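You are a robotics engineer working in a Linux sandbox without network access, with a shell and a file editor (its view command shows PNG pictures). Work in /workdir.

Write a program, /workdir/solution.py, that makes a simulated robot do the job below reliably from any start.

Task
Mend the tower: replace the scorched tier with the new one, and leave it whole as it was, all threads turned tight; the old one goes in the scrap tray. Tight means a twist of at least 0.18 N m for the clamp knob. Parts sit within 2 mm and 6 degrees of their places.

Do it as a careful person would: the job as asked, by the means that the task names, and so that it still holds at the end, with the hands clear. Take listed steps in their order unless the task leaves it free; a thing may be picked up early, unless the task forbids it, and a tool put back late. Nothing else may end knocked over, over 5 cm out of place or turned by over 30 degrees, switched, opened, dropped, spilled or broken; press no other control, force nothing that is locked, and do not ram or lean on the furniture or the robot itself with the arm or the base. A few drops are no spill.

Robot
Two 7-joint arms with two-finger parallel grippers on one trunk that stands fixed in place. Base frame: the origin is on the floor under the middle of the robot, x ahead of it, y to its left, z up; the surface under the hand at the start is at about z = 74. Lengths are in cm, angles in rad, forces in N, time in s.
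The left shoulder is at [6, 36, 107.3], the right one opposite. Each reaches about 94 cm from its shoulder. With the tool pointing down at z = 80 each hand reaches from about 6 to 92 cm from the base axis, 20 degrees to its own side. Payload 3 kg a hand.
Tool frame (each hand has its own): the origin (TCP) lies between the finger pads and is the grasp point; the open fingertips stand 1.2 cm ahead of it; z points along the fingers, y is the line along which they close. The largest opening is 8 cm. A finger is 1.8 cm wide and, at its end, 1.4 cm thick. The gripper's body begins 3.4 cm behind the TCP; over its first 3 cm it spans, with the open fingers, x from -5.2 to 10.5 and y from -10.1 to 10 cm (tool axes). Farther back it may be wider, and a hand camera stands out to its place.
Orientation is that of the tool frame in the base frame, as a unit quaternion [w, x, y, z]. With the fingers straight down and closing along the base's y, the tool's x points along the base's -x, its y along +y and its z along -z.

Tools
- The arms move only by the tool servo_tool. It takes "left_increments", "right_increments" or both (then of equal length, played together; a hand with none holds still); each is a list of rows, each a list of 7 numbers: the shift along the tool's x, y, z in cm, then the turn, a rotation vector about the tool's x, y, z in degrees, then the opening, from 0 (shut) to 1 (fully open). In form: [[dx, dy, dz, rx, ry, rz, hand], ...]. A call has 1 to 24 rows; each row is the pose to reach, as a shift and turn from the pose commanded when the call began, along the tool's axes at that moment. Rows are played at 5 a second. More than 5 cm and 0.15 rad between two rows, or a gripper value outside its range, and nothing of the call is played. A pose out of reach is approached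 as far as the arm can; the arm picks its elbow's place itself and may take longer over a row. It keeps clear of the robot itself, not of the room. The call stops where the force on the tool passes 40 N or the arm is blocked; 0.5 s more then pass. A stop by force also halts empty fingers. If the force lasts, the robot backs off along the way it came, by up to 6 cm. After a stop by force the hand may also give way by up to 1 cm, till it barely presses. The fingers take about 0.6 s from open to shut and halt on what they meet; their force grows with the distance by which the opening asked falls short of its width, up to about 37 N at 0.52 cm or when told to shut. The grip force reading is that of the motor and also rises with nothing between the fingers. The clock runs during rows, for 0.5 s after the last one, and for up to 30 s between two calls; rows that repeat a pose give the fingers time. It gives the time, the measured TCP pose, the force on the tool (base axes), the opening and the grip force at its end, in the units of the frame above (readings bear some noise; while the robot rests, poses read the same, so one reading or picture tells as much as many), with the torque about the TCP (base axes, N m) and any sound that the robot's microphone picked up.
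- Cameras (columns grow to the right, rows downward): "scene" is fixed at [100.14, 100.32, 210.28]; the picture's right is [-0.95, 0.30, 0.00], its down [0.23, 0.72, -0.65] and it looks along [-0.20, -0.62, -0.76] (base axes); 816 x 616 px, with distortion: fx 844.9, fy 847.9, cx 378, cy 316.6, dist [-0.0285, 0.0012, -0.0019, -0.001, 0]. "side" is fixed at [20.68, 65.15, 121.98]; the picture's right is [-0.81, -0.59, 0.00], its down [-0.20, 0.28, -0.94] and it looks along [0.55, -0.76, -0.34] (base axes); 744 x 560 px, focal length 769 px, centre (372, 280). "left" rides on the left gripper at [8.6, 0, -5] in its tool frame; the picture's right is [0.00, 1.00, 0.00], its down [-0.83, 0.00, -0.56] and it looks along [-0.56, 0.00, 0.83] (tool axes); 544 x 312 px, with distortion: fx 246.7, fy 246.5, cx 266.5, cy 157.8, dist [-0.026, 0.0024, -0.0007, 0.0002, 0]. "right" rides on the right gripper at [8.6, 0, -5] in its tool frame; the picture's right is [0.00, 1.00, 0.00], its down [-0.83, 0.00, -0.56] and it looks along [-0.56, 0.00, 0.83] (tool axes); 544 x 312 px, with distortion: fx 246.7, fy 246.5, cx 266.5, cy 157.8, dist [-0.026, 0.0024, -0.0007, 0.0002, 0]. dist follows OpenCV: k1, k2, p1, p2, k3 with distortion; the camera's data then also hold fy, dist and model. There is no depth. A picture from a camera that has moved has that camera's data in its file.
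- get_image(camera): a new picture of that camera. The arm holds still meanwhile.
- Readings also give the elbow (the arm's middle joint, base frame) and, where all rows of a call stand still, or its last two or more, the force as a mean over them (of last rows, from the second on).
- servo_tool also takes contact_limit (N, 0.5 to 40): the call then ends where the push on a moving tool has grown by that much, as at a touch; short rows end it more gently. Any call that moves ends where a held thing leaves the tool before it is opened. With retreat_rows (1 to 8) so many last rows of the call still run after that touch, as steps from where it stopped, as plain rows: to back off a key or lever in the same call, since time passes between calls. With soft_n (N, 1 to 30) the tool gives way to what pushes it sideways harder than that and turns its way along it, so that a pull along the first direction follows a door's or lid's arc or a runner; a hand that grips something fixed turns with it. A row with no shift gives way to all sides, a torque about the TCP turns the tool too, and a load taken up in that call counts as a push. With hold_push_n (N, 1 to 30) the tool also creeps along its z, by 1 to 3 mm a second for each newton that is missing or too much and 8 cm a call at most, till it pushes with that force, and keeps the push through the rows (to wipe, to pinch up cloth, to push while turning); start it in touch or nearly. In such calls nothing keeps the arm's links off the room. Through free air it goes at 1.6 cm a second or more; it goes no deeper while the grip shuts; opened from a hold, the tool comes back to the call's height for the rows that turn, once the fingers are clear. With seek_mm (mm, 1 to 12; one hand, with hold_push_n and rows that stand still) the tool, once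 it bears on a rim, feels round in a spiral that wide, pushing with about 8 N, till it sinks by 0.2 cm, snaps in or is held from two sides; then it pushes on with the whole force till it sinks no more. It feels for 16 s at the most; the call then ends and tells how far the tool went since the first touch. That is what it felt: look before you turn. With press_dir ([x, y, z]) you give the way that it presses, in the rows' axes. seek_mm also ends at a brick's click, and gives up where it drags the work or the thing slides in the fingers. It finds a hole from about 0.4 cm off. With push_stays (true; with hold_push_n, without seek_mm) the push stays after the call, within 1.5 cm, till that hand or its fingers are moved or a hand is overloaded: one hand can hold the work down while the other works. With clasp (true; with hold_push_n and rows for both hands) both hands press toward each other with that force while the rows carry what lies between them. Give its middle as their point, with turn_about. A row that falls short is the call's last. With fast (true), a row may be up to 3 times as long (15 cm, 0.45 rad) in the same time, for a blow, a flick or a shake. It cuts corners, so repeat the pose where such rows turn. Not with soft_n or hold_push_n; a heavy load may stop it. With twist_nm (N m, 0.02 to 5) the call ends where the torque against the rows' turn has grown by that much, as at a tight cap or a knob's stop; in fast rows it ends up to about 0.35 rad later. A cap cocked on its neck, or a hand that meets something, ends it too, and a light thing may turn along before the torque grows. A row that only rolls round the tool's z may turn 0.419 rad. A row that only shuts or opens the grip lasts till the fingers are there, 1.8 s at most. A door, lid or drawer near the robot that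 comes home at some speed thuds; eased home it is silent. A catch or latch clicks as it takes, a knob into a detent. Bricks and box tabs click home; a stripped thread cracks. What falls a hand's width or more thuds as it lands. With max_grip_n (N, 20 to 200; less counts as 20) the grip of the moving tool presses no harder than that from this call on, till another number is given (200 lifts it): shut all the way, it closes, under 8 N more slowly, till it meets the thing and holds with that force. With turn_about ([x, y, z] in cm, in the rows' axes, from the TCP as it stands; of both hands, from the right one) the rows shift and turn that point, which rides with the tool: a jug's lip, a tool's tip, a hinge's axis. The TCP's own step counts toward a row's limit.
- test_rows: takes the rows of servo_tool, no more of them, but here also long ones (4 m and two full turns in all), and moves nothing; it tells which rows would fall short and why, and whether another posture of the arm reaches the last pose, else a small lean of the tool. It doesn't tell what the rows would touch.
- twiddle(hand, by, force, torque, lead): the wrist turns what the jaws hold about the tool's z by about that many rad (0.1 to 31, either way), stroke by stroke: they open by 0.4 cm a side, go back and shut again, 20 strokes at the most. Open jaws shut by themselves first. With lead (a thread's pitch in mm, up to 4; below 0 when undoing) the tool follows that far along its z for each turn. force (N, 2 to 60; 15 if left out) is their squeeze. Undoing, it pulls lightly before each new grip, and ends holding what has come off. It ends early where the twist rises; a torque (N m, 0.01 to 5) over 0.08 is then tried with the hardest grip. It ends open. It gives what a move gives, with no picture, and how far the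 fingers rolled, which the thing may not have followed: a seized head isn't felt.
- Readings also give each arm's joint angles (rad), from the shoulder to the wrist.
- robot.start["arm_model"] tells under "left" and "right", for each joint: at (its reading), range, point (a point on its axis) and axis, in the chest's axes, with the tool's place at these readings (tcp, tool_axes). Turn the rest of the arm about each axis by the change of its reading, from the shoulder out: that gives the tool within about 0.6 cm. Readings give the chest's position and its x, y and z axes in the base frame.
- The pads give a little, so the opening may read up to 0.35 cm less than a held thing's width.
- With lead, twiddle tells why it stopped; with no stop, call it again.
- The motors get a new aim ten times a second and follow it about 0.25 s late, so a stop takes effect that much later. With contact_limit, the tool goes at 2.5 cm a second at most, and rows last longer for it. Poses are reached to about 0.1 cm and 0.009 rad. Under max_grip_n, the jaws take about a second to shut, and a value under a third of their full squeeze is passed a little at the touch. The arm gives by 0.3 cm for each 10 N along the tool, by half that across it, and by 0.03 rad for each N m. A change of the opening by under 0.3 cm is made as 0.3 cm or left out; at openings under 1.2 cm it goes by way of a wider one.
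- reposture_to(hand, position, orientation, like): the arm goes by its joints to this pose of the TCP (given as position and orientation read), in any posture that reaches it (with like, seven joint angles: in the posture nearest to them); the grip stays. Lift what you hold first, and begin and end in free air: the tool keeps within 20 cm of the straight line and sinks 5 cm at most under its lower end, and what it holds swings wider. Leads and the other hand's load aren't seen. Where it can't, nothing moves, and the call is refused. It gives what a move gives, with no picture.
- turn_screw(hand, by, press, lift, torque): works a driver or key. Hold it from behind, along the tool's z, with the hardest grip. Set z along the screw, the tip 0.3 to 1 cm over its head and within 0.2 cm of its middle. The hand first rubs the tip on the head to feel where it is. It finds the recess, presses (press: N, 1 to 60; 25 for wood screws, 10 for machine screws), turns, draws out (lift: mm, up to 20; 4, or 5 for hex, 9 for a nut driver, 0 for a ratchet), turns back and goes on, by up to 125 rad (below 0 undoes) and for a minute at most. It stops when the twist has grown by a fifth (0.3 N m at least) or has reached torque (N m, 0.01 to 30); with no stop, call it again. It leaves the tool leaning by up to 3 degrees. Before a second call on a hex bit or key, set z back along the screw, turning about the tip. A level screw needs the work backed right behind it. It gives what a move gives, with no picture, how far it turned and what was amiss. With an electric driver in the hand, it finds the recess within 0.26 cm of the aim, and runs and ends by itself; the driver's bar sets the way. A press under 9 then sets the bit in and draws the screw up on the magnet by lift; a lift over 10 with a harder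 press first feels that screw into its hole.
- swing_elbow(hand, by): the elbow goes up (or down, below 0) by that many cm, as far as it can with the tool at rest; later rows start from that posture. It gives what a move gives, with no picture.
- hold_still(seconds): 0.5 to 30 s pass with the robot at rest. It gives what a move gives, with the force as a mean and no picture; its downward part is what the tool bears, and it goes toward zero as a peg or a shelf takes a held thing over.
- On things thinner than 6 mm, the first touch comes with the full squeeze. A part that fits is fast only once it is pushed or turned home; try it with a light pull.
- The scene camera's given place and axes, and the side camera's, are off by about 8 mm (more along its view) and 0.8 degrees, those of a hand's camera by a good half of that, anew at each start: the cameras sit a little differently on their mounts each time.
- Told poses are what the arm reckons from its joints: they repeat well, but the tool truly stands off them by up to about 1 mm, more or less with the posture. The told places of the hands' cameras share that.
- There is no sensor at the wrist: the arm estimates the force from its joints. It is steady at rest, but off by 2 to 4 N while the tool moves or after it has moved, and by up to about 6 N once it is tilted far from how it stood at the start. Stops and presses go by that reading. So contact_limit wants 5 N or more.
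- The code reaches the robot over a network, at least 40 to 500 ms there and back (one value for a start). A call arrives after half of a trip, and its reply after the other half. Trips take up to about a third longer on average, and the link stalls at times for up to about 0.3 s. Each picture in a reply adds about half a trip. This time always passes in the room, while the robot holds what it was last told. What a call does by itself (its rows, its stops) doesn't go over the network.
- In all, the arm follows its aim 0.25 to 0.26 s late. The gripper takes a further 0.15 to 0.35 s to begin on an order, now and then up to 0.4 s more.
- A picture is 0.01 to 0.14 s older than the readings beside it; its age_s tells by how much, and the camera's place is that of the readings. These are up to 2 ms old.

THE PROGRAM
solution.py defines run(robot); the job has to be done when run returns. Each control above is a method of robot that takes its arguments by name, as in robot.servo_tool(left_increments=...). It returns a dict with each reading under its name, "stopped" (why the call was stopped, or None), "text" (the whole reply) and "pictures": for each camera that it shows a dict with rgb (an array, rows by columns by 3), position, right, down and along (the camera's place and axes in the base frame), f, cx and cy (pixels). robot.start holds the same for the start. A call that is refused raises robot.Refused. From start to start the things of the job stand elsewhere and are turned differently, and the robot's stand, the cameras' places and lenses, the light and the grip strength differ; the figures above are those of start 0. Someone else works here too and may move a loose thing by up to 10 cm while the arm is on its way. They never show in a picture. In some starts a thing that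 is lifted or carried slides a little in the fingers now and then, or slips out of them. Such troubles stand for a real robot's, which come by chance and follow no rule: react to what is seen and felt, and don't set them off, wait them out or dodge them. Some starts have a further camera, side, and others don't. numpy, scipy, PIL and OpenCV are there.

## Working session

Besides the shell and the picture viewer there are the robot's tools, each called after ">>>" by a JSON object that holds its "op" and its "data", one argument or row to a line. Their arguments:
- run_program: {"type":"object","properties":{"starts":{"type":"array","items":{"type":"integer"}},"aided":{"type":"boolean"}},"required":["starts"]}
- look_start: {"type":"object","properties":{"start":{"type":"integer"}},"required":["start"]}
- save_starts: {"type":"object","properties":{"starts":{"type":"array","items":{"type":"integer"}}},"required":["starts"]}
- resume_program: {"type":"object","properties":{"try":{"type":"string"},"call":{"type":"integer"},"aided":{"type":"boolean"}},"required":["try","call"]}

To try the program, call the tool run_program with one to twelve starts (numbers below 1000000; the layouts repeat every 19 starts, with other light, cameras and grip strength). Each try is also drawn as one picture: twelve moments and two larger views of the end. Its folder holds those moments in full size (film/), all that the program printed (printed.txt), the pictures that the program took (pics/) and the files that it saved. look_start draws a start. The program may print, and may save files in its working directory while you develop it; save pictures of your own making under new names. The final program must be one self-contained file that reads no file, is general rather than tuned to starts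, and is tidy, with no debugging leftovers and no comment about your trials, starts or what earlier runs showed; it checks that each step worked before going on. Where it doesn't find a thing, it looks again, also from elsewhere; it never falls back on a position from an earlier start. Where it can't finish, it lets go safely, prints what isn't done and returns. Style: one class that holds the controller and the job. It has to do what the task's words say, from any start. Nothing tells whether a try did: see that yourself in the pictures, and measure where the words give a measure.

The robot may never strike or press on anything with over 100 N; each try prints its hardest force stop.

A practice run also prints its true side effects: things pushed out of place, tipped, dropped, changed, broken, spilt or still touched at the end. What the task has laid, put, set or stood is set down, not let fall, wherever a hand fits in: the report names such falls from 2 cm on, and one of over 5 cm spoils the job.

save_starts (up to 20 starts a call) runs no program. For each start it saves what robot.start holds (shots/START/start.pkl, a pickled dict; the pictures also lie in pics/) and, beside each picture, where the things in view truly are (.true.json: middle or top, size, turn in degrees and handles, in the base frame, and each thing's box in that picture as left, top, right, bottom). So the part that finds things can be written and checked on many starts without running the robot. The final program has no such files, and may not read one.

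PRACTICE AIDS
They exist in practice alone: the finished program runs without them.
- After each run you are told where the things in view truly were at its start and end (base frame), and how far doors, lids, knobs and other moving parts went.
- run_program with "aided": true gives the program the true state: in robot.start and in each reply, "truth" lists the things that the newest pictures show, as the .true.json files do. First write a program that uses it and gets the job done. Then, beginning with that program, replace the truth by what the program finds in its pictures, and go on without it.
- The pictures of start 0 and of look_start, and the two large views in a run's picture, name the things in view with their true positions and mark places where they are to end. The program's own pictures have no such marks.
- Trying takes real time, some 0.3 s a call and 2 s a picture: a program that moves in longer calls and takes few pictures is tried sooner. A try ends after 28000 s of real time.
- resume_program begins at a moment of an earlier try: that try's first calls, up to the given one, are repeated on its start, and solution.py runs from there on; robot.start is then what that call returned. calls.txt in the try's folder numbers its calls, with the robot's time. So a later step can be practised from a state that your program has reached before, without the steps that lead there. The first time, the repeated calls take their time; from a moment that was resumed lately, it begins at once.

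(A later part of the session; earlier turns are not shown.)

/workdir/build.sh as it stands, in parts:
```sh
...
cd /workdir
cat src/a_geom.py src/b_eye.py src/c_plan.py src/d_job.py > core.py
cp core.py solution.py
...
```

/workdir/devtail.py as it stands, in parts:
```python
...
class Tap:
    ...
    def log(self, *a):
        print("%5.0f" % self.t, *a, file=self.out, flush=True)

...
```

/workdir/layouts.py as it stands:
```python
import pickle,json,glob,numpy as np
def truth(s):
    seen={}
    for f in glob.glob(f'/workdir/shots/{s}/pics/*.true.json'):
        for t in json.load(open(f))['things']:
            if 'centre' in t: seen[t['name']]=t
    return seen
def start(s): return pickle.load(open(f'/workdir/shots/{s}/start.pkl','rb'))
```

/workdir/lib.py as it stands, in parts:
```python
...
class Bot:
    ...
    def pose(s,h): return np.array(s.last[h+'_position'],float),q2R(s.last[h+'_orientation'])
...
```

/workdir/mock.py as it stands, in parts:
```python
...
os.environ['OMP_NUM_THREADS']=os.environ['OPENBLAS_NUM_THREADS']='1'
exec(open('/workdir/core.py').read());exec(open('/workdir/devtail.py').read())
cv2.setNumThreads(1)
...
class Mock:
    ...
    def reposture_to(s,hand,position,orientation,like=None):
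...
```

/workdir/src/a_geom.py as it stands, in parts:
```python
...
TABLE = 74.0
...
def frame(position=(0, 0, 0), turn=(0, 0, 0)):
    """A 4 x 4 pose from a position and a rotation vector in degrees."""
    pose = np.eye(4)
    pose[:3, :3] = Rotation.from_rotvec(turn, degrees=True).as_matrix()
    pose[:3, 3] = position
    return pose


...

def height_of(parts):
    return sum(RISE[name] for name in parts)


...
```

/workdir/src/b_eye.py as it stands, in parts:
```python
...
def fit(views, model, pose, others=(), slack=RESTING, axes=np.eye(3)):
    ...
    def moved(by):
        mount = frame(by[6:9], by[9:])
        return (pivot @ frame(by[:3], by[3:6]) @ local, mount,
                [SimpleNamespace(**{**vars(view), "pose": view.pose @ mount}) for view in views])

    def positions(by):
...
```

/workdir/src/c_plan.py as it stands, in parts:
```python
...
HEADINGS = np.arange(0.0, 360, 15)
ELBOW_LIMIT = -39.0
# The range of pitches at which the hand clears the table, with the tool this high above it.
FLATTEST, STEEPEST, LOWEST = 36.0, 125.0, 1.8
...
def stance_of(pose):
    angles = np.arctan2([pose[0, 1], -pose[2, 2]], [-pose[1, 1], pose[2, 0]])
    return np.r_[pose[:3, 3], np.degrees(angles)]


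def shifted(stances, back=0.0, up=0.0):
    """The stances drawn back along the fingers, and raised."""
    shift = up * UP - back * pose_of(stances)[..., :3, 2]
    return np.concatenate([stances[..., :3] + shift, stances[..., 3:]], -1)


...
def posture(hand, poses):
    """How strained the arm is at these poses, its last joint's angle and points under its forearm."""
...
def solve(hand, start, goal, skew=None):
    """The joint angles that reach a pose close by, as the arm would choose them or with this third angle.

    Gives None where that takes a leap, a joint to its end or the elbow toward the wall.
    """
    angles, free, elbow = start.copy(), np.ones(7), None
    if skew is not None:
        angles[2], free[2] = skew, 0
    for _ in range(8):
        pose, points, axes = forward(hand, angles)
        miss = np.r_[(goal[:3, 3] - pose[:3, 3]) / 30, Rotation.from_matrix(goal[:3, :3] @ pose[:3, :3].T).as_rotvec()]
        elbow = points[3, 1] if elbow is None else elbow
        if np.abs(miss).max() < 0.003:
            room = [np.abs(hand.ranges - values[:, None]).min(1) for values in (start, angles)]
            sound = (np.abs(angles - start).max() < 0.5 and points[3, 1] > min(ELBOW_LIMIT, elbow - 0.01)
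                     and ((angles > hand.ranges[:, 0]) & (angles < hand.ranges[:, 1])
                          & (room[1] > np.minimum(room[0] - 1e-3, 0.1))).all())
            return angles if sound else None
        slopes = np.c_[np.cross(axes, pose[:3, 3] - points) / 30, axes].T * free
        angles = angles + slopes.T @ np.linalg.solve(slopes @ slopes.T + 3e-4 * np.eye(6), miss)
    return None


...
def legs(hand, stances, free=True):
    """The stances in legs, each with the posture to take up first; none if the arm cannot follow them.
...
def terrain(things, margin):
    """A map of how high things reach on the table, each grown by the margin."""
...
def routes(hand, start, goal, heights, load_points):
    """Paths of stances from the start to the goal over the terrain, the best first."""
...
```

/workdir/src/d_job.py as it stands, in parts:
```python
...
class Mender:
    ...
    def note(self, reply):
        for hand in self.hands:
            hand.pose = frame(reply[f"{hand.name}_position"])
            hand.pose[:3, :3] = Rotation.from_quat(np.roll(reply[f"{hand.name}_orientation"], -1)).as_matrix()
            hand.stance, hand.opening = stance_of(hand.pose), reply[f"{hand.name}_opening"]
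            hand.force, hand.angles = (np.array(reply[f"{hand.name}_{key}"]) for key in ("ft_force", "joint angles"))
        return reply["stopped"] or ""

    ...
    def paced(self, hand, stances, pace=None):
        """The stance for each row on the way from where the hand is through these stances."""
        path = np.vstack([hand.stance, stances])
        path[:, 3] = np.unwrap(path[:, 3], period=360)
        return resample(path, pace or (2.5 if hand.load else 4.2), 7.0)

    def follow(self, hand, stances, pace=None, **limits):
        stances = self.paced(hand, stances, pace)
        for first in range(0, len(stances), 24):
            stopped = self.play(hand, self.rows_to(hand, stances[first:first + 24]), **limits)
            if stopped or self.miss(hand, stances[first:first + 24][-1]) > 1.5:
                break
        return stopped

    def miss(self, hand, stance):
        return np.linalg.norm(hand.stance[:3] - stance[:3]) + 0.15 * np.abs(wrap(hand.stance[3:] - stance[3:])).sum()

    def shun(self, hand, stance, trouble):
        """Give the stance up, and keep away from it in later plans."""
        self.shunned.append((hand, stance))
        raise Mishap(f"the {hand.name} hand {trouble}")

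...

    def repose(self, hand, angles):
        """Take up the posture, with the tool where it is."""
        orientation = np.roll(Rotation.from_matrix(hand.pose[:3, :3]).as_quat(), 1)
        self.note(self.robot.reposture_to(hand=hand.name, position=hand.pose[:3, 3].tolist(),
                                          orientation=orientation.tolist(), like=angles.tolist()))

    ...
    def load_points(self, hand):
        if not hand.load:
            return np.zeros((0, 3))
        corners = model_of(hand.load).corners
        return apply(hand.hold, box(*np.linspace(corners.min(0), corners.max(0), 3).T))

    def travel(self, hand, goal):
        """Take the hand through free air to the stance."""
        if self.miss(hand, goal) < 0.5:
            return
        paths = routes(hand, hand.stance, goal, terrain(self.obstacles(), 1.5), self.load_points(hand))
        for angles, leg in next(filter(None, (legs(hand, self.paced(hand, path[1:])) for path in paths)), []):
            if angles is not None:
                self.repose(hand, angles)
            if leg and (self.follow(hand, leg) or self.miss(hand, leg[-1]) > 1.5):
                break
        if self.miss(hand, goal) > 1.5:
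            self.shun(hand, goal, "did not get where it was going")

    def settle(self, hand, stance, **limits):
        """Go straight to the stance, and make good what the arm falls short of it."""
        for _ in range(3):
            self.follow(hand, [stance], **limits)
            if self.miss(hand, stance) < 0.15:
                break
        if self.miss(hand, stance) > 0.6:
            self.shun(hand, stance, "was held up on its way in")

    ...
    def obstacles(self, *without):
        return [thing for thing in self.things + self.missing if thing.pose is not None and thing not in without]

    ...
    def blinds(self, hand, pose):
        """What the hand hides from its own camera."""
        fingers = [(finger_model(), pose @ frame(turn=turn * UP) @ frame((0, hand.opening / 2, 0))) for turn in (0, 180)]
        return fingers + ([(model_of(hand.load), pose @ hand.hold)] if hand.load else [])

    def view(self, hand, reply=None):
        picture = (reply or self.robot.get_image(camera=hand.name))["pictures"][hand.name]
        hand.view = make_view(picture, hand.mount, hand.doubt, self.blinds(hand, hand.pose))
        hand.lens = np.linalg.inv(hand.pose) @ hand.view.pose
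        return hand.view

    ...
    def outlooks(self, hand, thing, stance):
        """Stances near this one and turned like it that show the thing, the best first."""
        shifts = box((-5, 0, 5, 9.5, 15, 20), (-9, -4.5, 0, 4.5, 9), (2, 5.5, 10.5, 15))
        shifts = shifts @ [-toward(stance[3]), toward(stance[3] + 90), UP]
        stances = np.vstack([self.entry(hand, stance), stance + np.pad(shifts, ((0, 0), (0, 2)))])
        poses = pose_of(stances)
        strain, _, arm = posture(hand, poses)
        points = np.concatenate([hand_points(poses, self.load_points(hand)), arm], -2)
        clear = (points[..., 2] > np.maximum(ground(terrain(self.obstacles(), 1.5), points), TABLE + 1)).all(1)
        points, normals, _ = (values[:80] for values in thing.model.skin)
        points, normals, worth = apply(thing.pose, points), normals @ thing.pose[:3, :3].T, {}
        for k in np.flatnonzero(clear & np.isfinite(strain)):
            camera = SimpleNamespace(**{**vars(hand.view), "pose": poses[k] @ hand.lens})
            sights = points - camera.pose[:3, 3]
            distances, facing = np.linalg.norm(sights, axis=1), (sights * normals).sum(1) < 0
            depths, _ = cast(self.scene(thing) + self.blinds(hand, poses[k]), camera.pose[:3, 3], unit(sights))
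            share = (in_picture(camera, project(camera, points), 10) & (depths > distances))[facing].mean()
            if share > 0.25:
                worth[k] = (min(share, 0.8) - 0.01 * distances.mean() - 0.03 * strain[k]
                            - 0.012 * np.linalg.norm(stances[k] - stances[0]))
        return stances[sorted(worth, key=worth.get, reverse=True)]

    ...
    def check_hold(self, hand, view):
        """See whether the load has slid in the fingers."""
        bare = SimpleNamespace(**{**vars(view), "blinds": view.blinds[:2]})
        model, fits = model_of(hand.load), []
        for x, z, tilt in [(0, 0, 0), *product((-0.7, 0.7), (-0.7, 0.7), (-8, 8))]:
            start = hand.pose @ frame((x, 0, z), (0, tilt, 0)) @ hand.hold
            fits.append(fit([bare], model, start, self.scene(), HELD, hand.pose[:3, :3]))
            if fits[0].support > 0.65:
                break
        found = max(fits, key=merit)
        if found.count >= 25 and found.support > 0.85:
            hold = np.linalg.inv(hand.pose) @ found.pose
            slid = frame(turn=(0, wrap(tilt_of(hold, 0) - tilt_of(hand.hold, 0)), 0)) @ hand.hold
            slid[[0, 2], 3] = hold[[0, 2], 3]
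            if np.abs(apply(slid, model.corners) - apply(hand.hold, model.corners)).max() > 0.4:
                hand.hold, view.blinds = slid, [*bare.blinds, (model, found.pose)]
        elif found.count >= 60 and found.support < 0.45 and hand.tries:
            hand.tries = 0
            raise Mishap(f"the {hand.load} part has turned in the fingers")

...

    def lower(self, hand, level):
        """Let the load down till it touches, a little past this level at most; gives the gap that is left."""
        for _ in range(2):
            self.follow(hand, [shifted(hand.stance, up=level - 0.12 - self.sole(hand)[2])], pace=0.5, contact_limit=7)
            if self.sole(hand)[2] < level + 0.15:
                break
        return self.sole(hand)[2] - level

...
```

```bash
cd /workdir; python3 - <<'E'
import glob,re,numpy as np
for pat in ('runs/023*/log.txt','runs/024*/log.txt','mk/*_1/log.txt'):
    out=[]
    for f in sorted(glob.glob(pat)):
        q=np.array([eval(m) for m in re.findall(r' q (\[[^]]*\])',open(f).read())])
        out.append('%s:%.1f/%.1f/%.1f'%(f.split('/')[1][-8:],abs(q[:,2]).max(),abs(q[:,0]).max(),q[:,5].min()))
    print(out)
E
sed -n 150,220p mock.py; python3 -c "
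from layouts import start
print(start(0)['arm_model']['left']['range'])
print({tuple(start(i)['left_orientation']) for i in range(38)})
import numpy as np
for h in ('left','right'):
  p=np.array([start(i)[h+'_position'] for i in range(38)]);print(p.min(0),p.max(0))"
```

```text
['_start20:0.5/1.3/0.5', '_start23:0.4/1.2/0.5', '_start31:0.5/0.8/0.5', '_start32:0.4/0.8/0.5', '_start40:0.4/0.9/0.5', '_start41:0.8/0.9/0.6']
['_start43:0.6/1.1/0.5', '_start44:0.8/1.2/0.3', '_start45:0.5/1.2/0.5', '_start47:0.7/1.3/0.6', '_start48:0.5/1.2/0.4', '_start49:0.4/0.9/0.5', '_start52:0.5/1.4/0.1', '_start54:0.5/1.3/0.5']
['0_1:0.4/1.2/0.5', '10_1:0.5/1.2/0.4', '11_1:2.4/2.5/0.1', '12_1:0.5/1.2/0.2', '13_1:0.6/1.3/0.2', '14_1:0.5/1.5/0.4', '15_1:0.5/1.2/0.3', '16_1:0.4/1.1/0.4', '17_1:0.5/1.2/0.5', '18_1:1.0/1.1/0.5', '1_1:0.4/1.1/0.6', '2_1:0.5/1.1/0.5', '3_1:0.9/1.2/0.5', '4_1:0.5/1.2/0.5', '5_1:0.6/1.1/0.5', '6_1:0.6/1.3/0.5', '7_1:0.5/1.3/0.3', '8_1:0.4/1.3/0.5', '9_1:0.6/1.4/0.5']
                    a.held={k:frame((0,-off*(not a.on),0))@np.linalg.inv(a.T)@s.P[k]}
                    if a.on: s.rod.remove(k)
                    break
        a.o=a.w if a.held else o
    def troubles(s,a,dist):
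        if 'm' in s.trouble and s.moved<2 and dist>12 and s.rng.random()<.06:
            held=[k for b in s.H.values() for k in b.held]
            k=s.rng.choice([k for k in s.P if k!='leaflet' and s.P[k][2,3]<74.1 and k not in held])
            ks=['foot']+s.rod if k=='foot' else ['tray']+['scorched']*(s.floor(s.P['scorched'])>74 and 'scorched' not in held) if k=='tray' else [k]
            for _ in range(30):
                w=s.rng.uniform(0,6.3);c=s.P[k][:3,3];n=c+s.rng.uniform(4,10)*np.array([np.cos(w),np.sin(w),0])
                r=lambda m:9 if m in('foot','tray') else 4
                if 44<n[0]<min(s.P['leaflet'][0,3]-r(k),82) and all(np.linalg.norm(n[:2]-s.P[o][:2,3])>r(k)+r(o) for o in s.P if o not in ks+held+['leaflet']) and all(np.linalg.norm(b.T[:3,3]-x)>15 for b in s.H.values() for x in(c,n)):
                    M=frame(n,s.rng.uniform(-20,20)*UP)@frame(-c)
                    for m in ks: s.P[m]=M@s.P[m]
                    s.moved+=1;s.event('(moved %s)'%k);break
        if a.held and dist>2 and not (a.on and 'knob' in a.held):
            if 's' in s.trouble and s.slips<2 and s.rng.random()<.08:
                s.event('(slip %s)'%next(iter(a.held)));s.slips+=1;s.drop(a,True);return True
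            if 'd' in s.trouble and not a.on and s.rng.random()<.15:
                M=frame(s.rng.normal(0,.25,3)*(1,0,1),(0,s.rng.normal(0,4),0));s.event('(slide)')
                a.held={k:M@T for k,T in a.held.items()}
    def servo_tool(s,left_increments=None,right_increments=None,contact_limit=None,hold_push_n=None,seek_mm=None,press_dir=None,**kw):
        a=s.H['left' if left_increments else 'right'];rows=np.array(left_increments or right_increments);s.t+=.8
        assert 1<=len(rows)<=24
        T0=a.T;Ts=[T0]+[T0@frame(r[:3],r[3:6]) for r in rows]
        for A,B in zip(Ts,Ts[1:]):
            D=np.linalg.inv(A)@B;rv=Rotation.from_matrix(D[:3,:3]).as_rotvec()
            if np.linalg.norm(D[:3,3])>5 or np.linalg.norm(rv)>(.419 if abs(rv[:2]).max()<1e-4 else .15): s.event('refused');raise Refused('row too long')
        if (rows[:,6]<0).any() or (rows[:,6]>1).any(): raise Refused('grip')
        if seek_mm:
            s.t+=8;k=next(iter(a.held));d=s.P['foot'][:3,3]-s.P[k][:3,3];d[2]=0;s.event('(seek %.2f)'%np.linalg.norm(d))
            if np.linalg.norm(d)<seek_mm/10+.1:
                s.go(a,frame(d)@a.T)
                for _ in range(80):
                    if s.go(a,frame(-.1*UP)@a.T): return s.reply('it sank and bears again')
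            return s.reply()
        dist=np.linalg.norm(Ts[-1][:3,3]-T0[:3,3]);when=s.rng.integers(len(rows))
        for i,(A,B,r) in enumerate(zip(Ts,Ts[1:],rows)):
            s.t+=.2;s.grip(a,r[6]*8);D=np.linalg.inv(A)@B;rv=Rotation.from_matrix(D[:3,:3]).as_rotvec(degrees=True)
            n=int(np.linalg.norm(D[:3,3])/(.08 if contact_limit and a.held else 1.5))+1
            for k in range(1,n+1):
                why=s.go(a,A@frame(D[:3,3]*k/n,rv*k/n))
                if why=='short': s.event('short '+a.name);return s.reply()
                if why:
                    if not contact_limit: s.event('HARD contact')
                    return s.reply('the force on the tool changed by as much as was asked')
                if k==n or not contact_limit: s.collide(a)
            if i==when and s.troubles(a,dist):
                a.o=r[6]*8;return s.reply('the held thing left the tool')
        return s.reply()
    def reposture_to(s,hand,position,orientation,like=None):
        a=s.H[hand];T=frame(position);T[:3,:3]=Rotation.from_quat(np.roll(orientation,-1)).as_matrix();q0=a.q;a.q=np.array(like);q=s.ik(a,T);s.t+=2
        if q is None: a.q=q0;raise Refused('no posture')
        dev=0
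        for k in np.linspace(0,1,8):
            a.q=q0+k*(q-q0);a.T=forward(a,a.q)[0];dev=max(dev,np.linalg.norm(a.T[:3,3]-position))
            for m,Hd in a.held.items(): s.P[m]=a.T@Hd
            s.collide(a)
        if dev>1: s.event('(reposture dev %.1f)'%dev)
        return s.reply()
    def twiddle(s,hand,by,force=15,torque=None,lead=0):
        a=s.H[hand];s.grip(a,0);s.t+=8
        if 'knob' not in a.held or not a.on: s.event('twiddle on nothing');s.grip(a,4.5);return s.reply()
        d=min(by/6.283,6-s.thread);s.thread+=d;s.t+=38*d;s.grip(a,4.5);s.go(a,frame(-.1*d*UP)@a.T)
        if s.thread>=6-1e-6: s.tight=True;s.firm=0;return s.reply('the twist at the wrist rose to the torque asked for')
        return s.reply()
    def verdict(s):
        return s.rod==list(MENDED[1:]) and s.tight and 35<s.firm<55 and s.floor(s.P['scorched'])>74 and not any(a.held for a in s.H.values())
if __name__=='__main__':
    seed=int(sys.argv[2]) if len(sys.argv)>2 else 0;trouble=sys.argv[3] if len(sys.argv)>3 else ''
[[-2.86234, 2.86234], [-1.72788, 1.72788], [-2.86234, 2.86234], [0.10472, 3.03687], [-2.86234, 2.86234], [-0.57596, 3.12414], [-3.64774, 2.07694]]
{(0.0, 0.0, 1.0, 0.0), (0.0, 0.001, 1.0, 0.0), (0.001, 0.0, 1.0, 0.001), (0.001, -0.001, 1.0, -0.001), (0.001, 0.0, 1.0, 0.0), (-0.001, 0.002, 1.0, 0.0), (-0.002, -0.001, 1.0, -0.002), (-0.001, 0.0, 1.0, 0.0), (0.001, 0.0, 1.0, -0.001), (0.001, 0.001, 1.0, 0.0)}
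[ 45.42  15.33 102.39] [ 66.41  38.38 113.08]
[ 46.98 -29.84 102.94] [ 65.78 -10.34 113.23]
```

```bash
cd /workdir; python3 - <<'E'
p='src/c_plan.py';s=open(p).read()
s=s.replace('''    Gives None where that takes a leap, a joint to its end or the elbow toward the wall.
''','''    Gives None where that takes a leap, a joint to its end, or the elbow far over or toward the wall.
''')
s=s.replace('''            sound = (np.abs(angles - start).max() < 0.5 and points[3, 1] > min(ELBOW_LIMIT, elbow - 0.01)
''','''            sound = (np.abs(angles - start).max() < 0.5 and abs(angles[2]) < max(SKEW_LIMIT, abs(start[2]) + 0.02)
                     and points[3, 1] > min(ELBOW_LIMIT, elbow - 0.01)
''')
s=s.replace("ELBOW_LIMIT = -39.0\n","ELBOW_LIMIT, SKEW_LIMIT = -39.0, 1.0\n")
open(p,'w').write(s)
p='src/d_job.py';s=open(p).read()
s=s.replace('''    def repose(self, hand, angles):
        """Take up the posture, with the tool where it is."""
        orientation = np.roll(Rotation.from_matrix(hand.pose[:3, :3]).as_quat(), 1)
        self.note(self.robot.reposture_to(hand=hand.name, position=hand.pose[:3, 3].tolist(),
''','''    def repose(self, hand, pose, angles):
        """Go by the joints to the pose, in this posture."""
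        orientation = np.roll(Rotation.from_matrix(pose[:3, :3]).as_quat(), 1)
        self.note(self.robot.reposture_to(hand=hand.name, position=pose[:3, 3].tolist(),
''')
a=s.index('    def travel(self, hand, goal):');b=s.index('    def settle(self')
s=s[:a]+'''    def route(self, hand, goal):
        """The legs of the best path to the stance that the arm can follow."""
        paths = routes(hand, hand.stance, goal, terrain(self.obstacles(), 1.5), self.load_points(hand))
        return next(filter(None, (legs(hand, self.paced(hand, path[1:])) for path in paths)), [])

    def travel(self, hand, goal):
        """Take the hand through free air to the stance, by way of its first posture if no other way leads there."""
        if self.miss(hand, goal) < 0.5:
            return
        route = self.route(hand, goal)
        if not route and self.route(altered(hand, angles=hand.zero, stance=stance_of(hand.tool)), goal):
            self.follow(hand, [shifted(hand.stance, up=max(TABLE + 30 - hand.stance[2], 1.0))])
            if hand.stance[2] > TABLE + 25:
                self.repose(hand, hand.tool, hand.zero)
            route = self.route(hand, goal)
        for angles, leg in route:
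            if angles is not None:
                self.repose(hand, hand.pose, angles)
            if leg and (self.follow(hand, leg) or self.miss(hand, leg[-1]) > 1.5):
                break
        if self.miss(hand, goal) > 1.5:
            self.shun(hand, goal, "did not get where it was going")

'''+s[b:]
s=s.replace('''SimpleNamespace(**{**vars(hand.view), "pose": poses[k] @ hand.lens})''','altered(hand.view, pose=poses[k] @ hand.lens)')
s=s.replace('''SimpleNamespace(**{**vars(view), "blinds": view.blinds[:2]})''','altered(view, blinds=view.blinds[:2])')
open(p,'w').write(s)
p='src/b_eye.py';s=open(p).read()
s=s.replace('''        return (pivot @ frame(by[:3], by[3:6]) @ local, mount,
                [SimpleNamespace(**{**vars(view), "pose": view.pose @ mount}) for view in views])
''','''        return pivot @ frame(by[:3], by[3:6]) @ local, mount, [altered(view, pose=view.pose @ mount) for view in views]
''')
open(p,'w').write(s)
p='src/a_geom.py';s=open(p).read()
s=s.replace('''def height_of(parts):''','''def altered(record, **changes):
    return SimpleNamespace(**{**vars(record), **changes})


def height_of(parts):''')
open(p,'w').write(s)
p='devtail.py';s=open(p).read()
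s=s.replace('''    def lower(self, hand, level):''','''    def repose(self, hand, pose, angles):
        if pose is hand.tool:
            self.robot.log("  UNWIND")
            print("(unwind)")
        return super().repose(hand, pose, angles)

    def lower(self, hand, level):''')
open(p,'w').write(s)
E
sed -i 's/if dev>1: s.event/if 1<dev<6: s.event/' mock.py
./build.sh dev; ./mk.sh "11,18,3,8" "1" jmsdt
```

```text
1675 solution.py
11 1 OK  [(93, '(moved new)'), (122, '(slide)'), (148, '(slip charger)'), (148, '(lies tilt 180)'), (223, 'HIT table left'), (249, '(slip socket)'), (249, '(lies tilt 90)'), (330, '(slide)'), (333, 'HIT table right'), (381, '(slide)'), (491, '(moved foot)'), (513, '(slide)')] charger part slipped out of the right hand. | (unwind) | socket part slipped out of the right hand. | The tower is mended. | robot 635 s, real 96 s, calls 344 | 
18 1 OK  [(246, '(slide)'), (350, '(slip charger)'), (350, '(lies tilt 0)'), (401, '(moved lid)'), (444, '(slide)')] charger part slipped out of the right hand. | lid part has been moved. | The tower is mended. | robot 564 s, real 82 s, calls 292 | 
3 1 OK  [(115, '(moved tray)'), (153, '(slip charger)'), (263, '(slip scorched)'), (263, '(lies tilt 0)'), (426, '(slide)')] charger part slipped out of the left hand. | scorched part slipped out of the right hand. | The tower is mended. | robot 581 s, real 93 s, calls 310 | 
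8 1 OK  [(85, '(slide)'), (106, '(moved knob)'), (125, '(slide)'), (168, '(moved charger)'), (231, '(slide)'), (313, '(slip charger)'), (313, '(lies tilt 90)'), (369, '(slip charger)'), (369, '(lies tilt 90)'), (427, '(slide)')] charger part slipped out of the left hand. | left hand did not get where it was going. | The tower is mended. | robot 633 s, real 105 s, calls 349 | 
```

```bash
cd /workdir; awk '$1>=200 && $1<=228' mk/11_1/log.txt | cut -c1-220; echo; awk '$1>=325 && $1<=336' mk/11_1/log.txt | cut -c1-220; grep -B8 -A6 "did not get" mk/8_1/log.txt | cut -c1-200
```

```text
  202    #103 servo l 21  [50.48, 28.47, 85.31] F [0, 0, 0] T0.00 o 8.0 q [0.3, 0.3, -0.2, 2.2, 0.6, 1.1, -2.7] e33  
  203   look v030 [ 50.  28.  85.  45. 125.] | foot [-0.03 -0.03  0.  ] y-1 n90 s1.00 e0.19; lid [-0.03  0.    0.  ] y0 n114 s1.00 e0.23; char [-0.01 -0.02 -0.  ] y-0 tilt89/90 n175 s0.99 e0.16*
  204    #105 servo l 4  [48.03, 26.04, 80.39] F [0, 0, 0] T0.00 o 8.0 q [0.3, 0.4, -0.2, 2.3, 0.7, 1.0, -2.8] e32  
  205   look v031 [ 48.  26.  80.  45. 125.] | foot [-0.03 -0.03  0.  ] y-1 n35 s1.00 e0.63; lid [-0.03  0.    0.  ] y0 n107 s1.00 e0.24; char [-0.   -0.01  0.  ] y-0 tilt89/90 n148 s0.97 e0.13*
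  206    #107 servo l 2 {'contact_limit': 12} [46.21, 24.21, 76.71] F [0, 0, 0] T0.00 o 8.0 q [0.3, 0.5, -0.2, 2.3, 0.7, 0.9, -2.8] e31  
  207    #108 servo l 1  [46.21, 24.21, 76.71] F [0, 0, 0] T0.00 o 5.37 q [0.3, 0.5, -0.2, 2.3, 0.7, 0.9, -2.8] e31  
  209    #109 servo l 4  [46.21, 24.22, 79.71] F [0, 0, 0] T0.00 o 5.37 q [0.3, 0.4, -0.2, 2.4, 0.7, 0.9, -2.8] e31  
  209   look v032 [ 46.  24.  80.  45. 125.] | HOLD n89 s0.96 d[-0.01  0.   -0.05] r[-0.2 -0.6 -0. ] char [-0. -0.  0.] y-0 tilt90/90; lid [-0.03  0.    0.  ] y0 n106 s1.00 e0.21
  209 STEP call 110 ['fo', 'sc', 'so'] ['new', 'knob', 'lid'] cpu 43 real 43
  211    #111 servo l 8  [46.11, 25.5, 78.71] F [0, 0, 0] T0.00 o 5.37 q [0.9, 0.3, -0.5, 2.7, 0.3, 0.1, -2.1] e25  
  213    #112 repos l 0  [46.11, 25.51, 78.72] F [0, 0, 0] T0.00 o 5.37 q [0.2, 0.3, 0.0, 2.6, -0.6, 0.2, -1.5] e33  
  215    #113 servo l 4  [46.07, 26.1, 78.44] F [0, 0, 0] T0.00 o 5.37 q [0.7, 0.3, -0.4, 2.6, -1.2, 0.3, -0.7] e27  
  217    #114 repos l 0  [46.05, 26.1, 78.43] F [0, 0, 0] T0.00 o 5.37 q [0.3, 0.3, 0.0, 2.6, -1.3, 0.4, -0.6] e32  
  219    #115 servo l 6  [46.0, 27.0, 78.25] F [0, 0, 0] T0.00 o 5.37 q [0.5, 0.4, 0.0, 2.5, -1.4, 1.0, -0.3] e26  
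  219   look v033 [46. 27. 78. 60. 35.] | HOLD n80 s1.00 d[-0.   -0.   -0.05] r[-0.1 -0.3  0.1] char [ 0.    0.01 -0.02] y0
  220    #117 servo l 1  [46.0, 26.99, 77.55] F [0, 0, 0] T0.00 o 5.37 q [0.5, 0.4, 0.0, 2.5, -1.4, 1.0, -0.2] e26  
  222    #118 servo l 5 {'contact_limit': 7} [46.0, 26.99, 75.69] F [0, 0, 0] T0.00 o 5.37 q [0.5, 0.5, 0.0, 2.5, -1.5, 1.0, -0.2] e25 the force on the tool changed by as much as was asked 
  222   lowered gap -0.06 char [ 0.    0.01 -0.02] y0
  223    #119 servo l 1  [46.0, 26.99, 75.69] F [0, 0, 0] T0.00 o 7.17 q [0.5, 0.5, 0.0, 2.5, -1.5, 1.0, -0.2] e25  
  225    #120 servo l 6  [41.69, 19.54, 81.71] F [0, 0, 0] T0.00 o 7.17 q [0.6, 0.3, 0.2, 2.5, -1.2, 1.1, -0.3] e25  
  226   look v034 [42. 20. 82. 60. 35.] | foot [-0.04 -0.02  0.  ] y-0 n87 s1.00 e0.17*; knob [-0.01 -0.    0.  ] y-23 n17 s1.00 e0.29; lid [-0.03  0.    0.  ] y0 n20 s1.00 e0.19; char [-0.   -0.01  0.  ] y-0 n186 s1.00 
  226 STEP call 121 ['fo', 'sc', 'so'] ['new', 'knob', 'lid', 'charger'] cpu 44 real 44
  226  plan socket right (30, 2.7) from 90 to spot [46. -6.] 90
  226  pick socket right [62.55 10.88 82.3  89.55 30.  ] tilt 0

  327    #179 servo r 16  [62.96, -19.92, 79.2] F [0, 0, 0] T0.00 o 5.37 q [0.8, 0.6, -0.4, 2.1, -1.9, 0.6, -0.3] e-20  
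  329    #180 repos r 0  [62.93, -19.92, 79.19] F [0, 0, 0] T0.00 o 5.37 q [0.5, 0.6, -0.1, 2.1, -2.0, 0.8, -0.4] e-24  
  330    #181 servo r 2  [63.14, -23.5, 79.19] F [0, 0, 0] T0.00 o 5.37 q [0.5, 0.6, -0.1, 2.2, -2.0, 0.8, -0.4] e-26  
  331   look v049 [ 63. -24.  79. -30.  30.] | HOLD n109 s1.00 d[ 0.25 -0.   -0.23] r[ 0.  -2.5  0.2] SLID scor [ 0.   -0.   -0.01] y0 tilt2/3; tray [ 0.03 -0.03  0.  ] y-0 n99 s1.00 e0.15*
  332    #183 servo r 1  [63.11, -23.49, 78.13] F [0, 0, 0] T0.00 o 5.37 q [0.5, 0.6, -0.1, 2.2, -2.0, 0.8, -0.3] e-25  
  334    #184 servo r 5 {'contact_limit': 7} [63.11, -23.49, 76.26] F [0, 0, 0] T0.00 o 5.37 q [0.5, 0.7, -0.1, 2.1, -2.0, 0.8, -0.3] e-24 the force on the tool changed by as much as was asked 
  334   lowered gap -0.06 scor [-0.01 -0.   -0.  ] y-0
  335    #185 servo r 1  [63.11, -23.49, 76.26] F [0, 0, 0] T0.00 o 7.17 q [0.5, 0.7, -0.1, 2.1, -2.0, 0.8, -0.3] e-24  
  324    #191 servo l 16  [71.17, 21.24, 94.0] F [0, 0, 0] T0.00 o 4.62 q [0.3, 0.5, -0.1, 1.7, 0.1, 0.9, -0.8] e30  
  329    #193 servo l 16  [71.17, 21.24, 94.0] F [0, 0, 0] T0.00 o 4.62 q [0.1, 0.5, 0.2, 1.7, -0.1, 0.9, -2.5] e33  
  329  identify v057 ['foot [ 0.   -0.    0.01] y0 e0.2', 'tray [-0.01 -0.01  0.  ] y0 e0.2', 'leaf [-0.08  0.16 -0.  ] y0 e0.2', 'knob [-0.07 -0.02  0.  ] y-23 e0.1', 'lid [ 0.13  0.03 -0.  ] y-0 e0.
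  329 STEP call 194 ['fo', 'ne', 'so'] ['knob', 'lid', 'scorched', 'charger'] cpu 64 real 64
  329  pick charger left [ 75.54  24.56  76.7  405.77 125.  ] tilt 0
  330    #195 servo l 1  [71.17, 21.24, 94.0] F [0, 0, 0] T0.00 o 8.0 q [0.1, 0.5, 0.2, 1.7, -0.1, 0.9, -2.5] e33  
  333    #196 servo l 8  [72.32, 27.71, 82.21] F [0, 0, 0] T0.00 o 8.0 q [-0.1, 1.0, 0.2, 1.2, 0.3, 1.4, -2.4] e38  
  333   look v058 [ 72.  28.  82.  46. 125.] | foot [ 0.03 -0.05  0.01] y1 n324 s1.00 e0.15*; tray [-0.01 -0.01  0.  ] y0 n74 s0.99 e0.72; knob [-0.04  0.04  0.  ] y-23 n24 s1.00 e0.12*; lid [ 0.13  0
  333 MISHAP the left hand did not get where it was going
  333 STEP call 197 ['fo', 'ne', 'so'] ['knob', 'lid', 'scorched', 'charger'] cpu 66 real 65
  333  pick charger left [ 75.35  24.36  76.72 405.55 102.75] tilt 90
  335    #198 servo l 5  [76.98, 26.02, 86.97] F [0, 0, 0] T0.00 o 8.0 q [0.0, 0.8, 0.1, 1.3, 0.1, 1.1, -2.3] e35  
  335   look v059 [ 77.  26.  87.  46. 103.] | foot [ 0.03 -0.05  0.01] y1 n420 s0.98 e0.16; tray [-0.01 -0.01  0.  ] y0 n90 s0.99 e0.39; knob [-0.04  0.04  0.  ] y-23 n37 s1.00 e0.14; lid [ 0.13  0.0
  337    #200 servo l 4  [76.03, 25.03, 81.1] F [0, 0, 0] T0.00 o 8.0 q [0.0, 0.9, 0.1, 1.3, 0.1, 1.0, -2.3] e34  
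  337   look v060 [ 76.  25.  81.  46. 103.] | foot [ 0.03 -0.07  0.01] y1 n183 s1.00 e0.17*; tray [-0.01 -0.01  0.  ] y0 n29 s0.97 e0.73; knob [-0.06  0.01  0.  ] y-22 n37 s1.00 e0.12*; lid [ 0.13  0
```

```bash
cd /workdir; grep -n "^DROP" solution.py
```

```text
1662:DROP = 0
```

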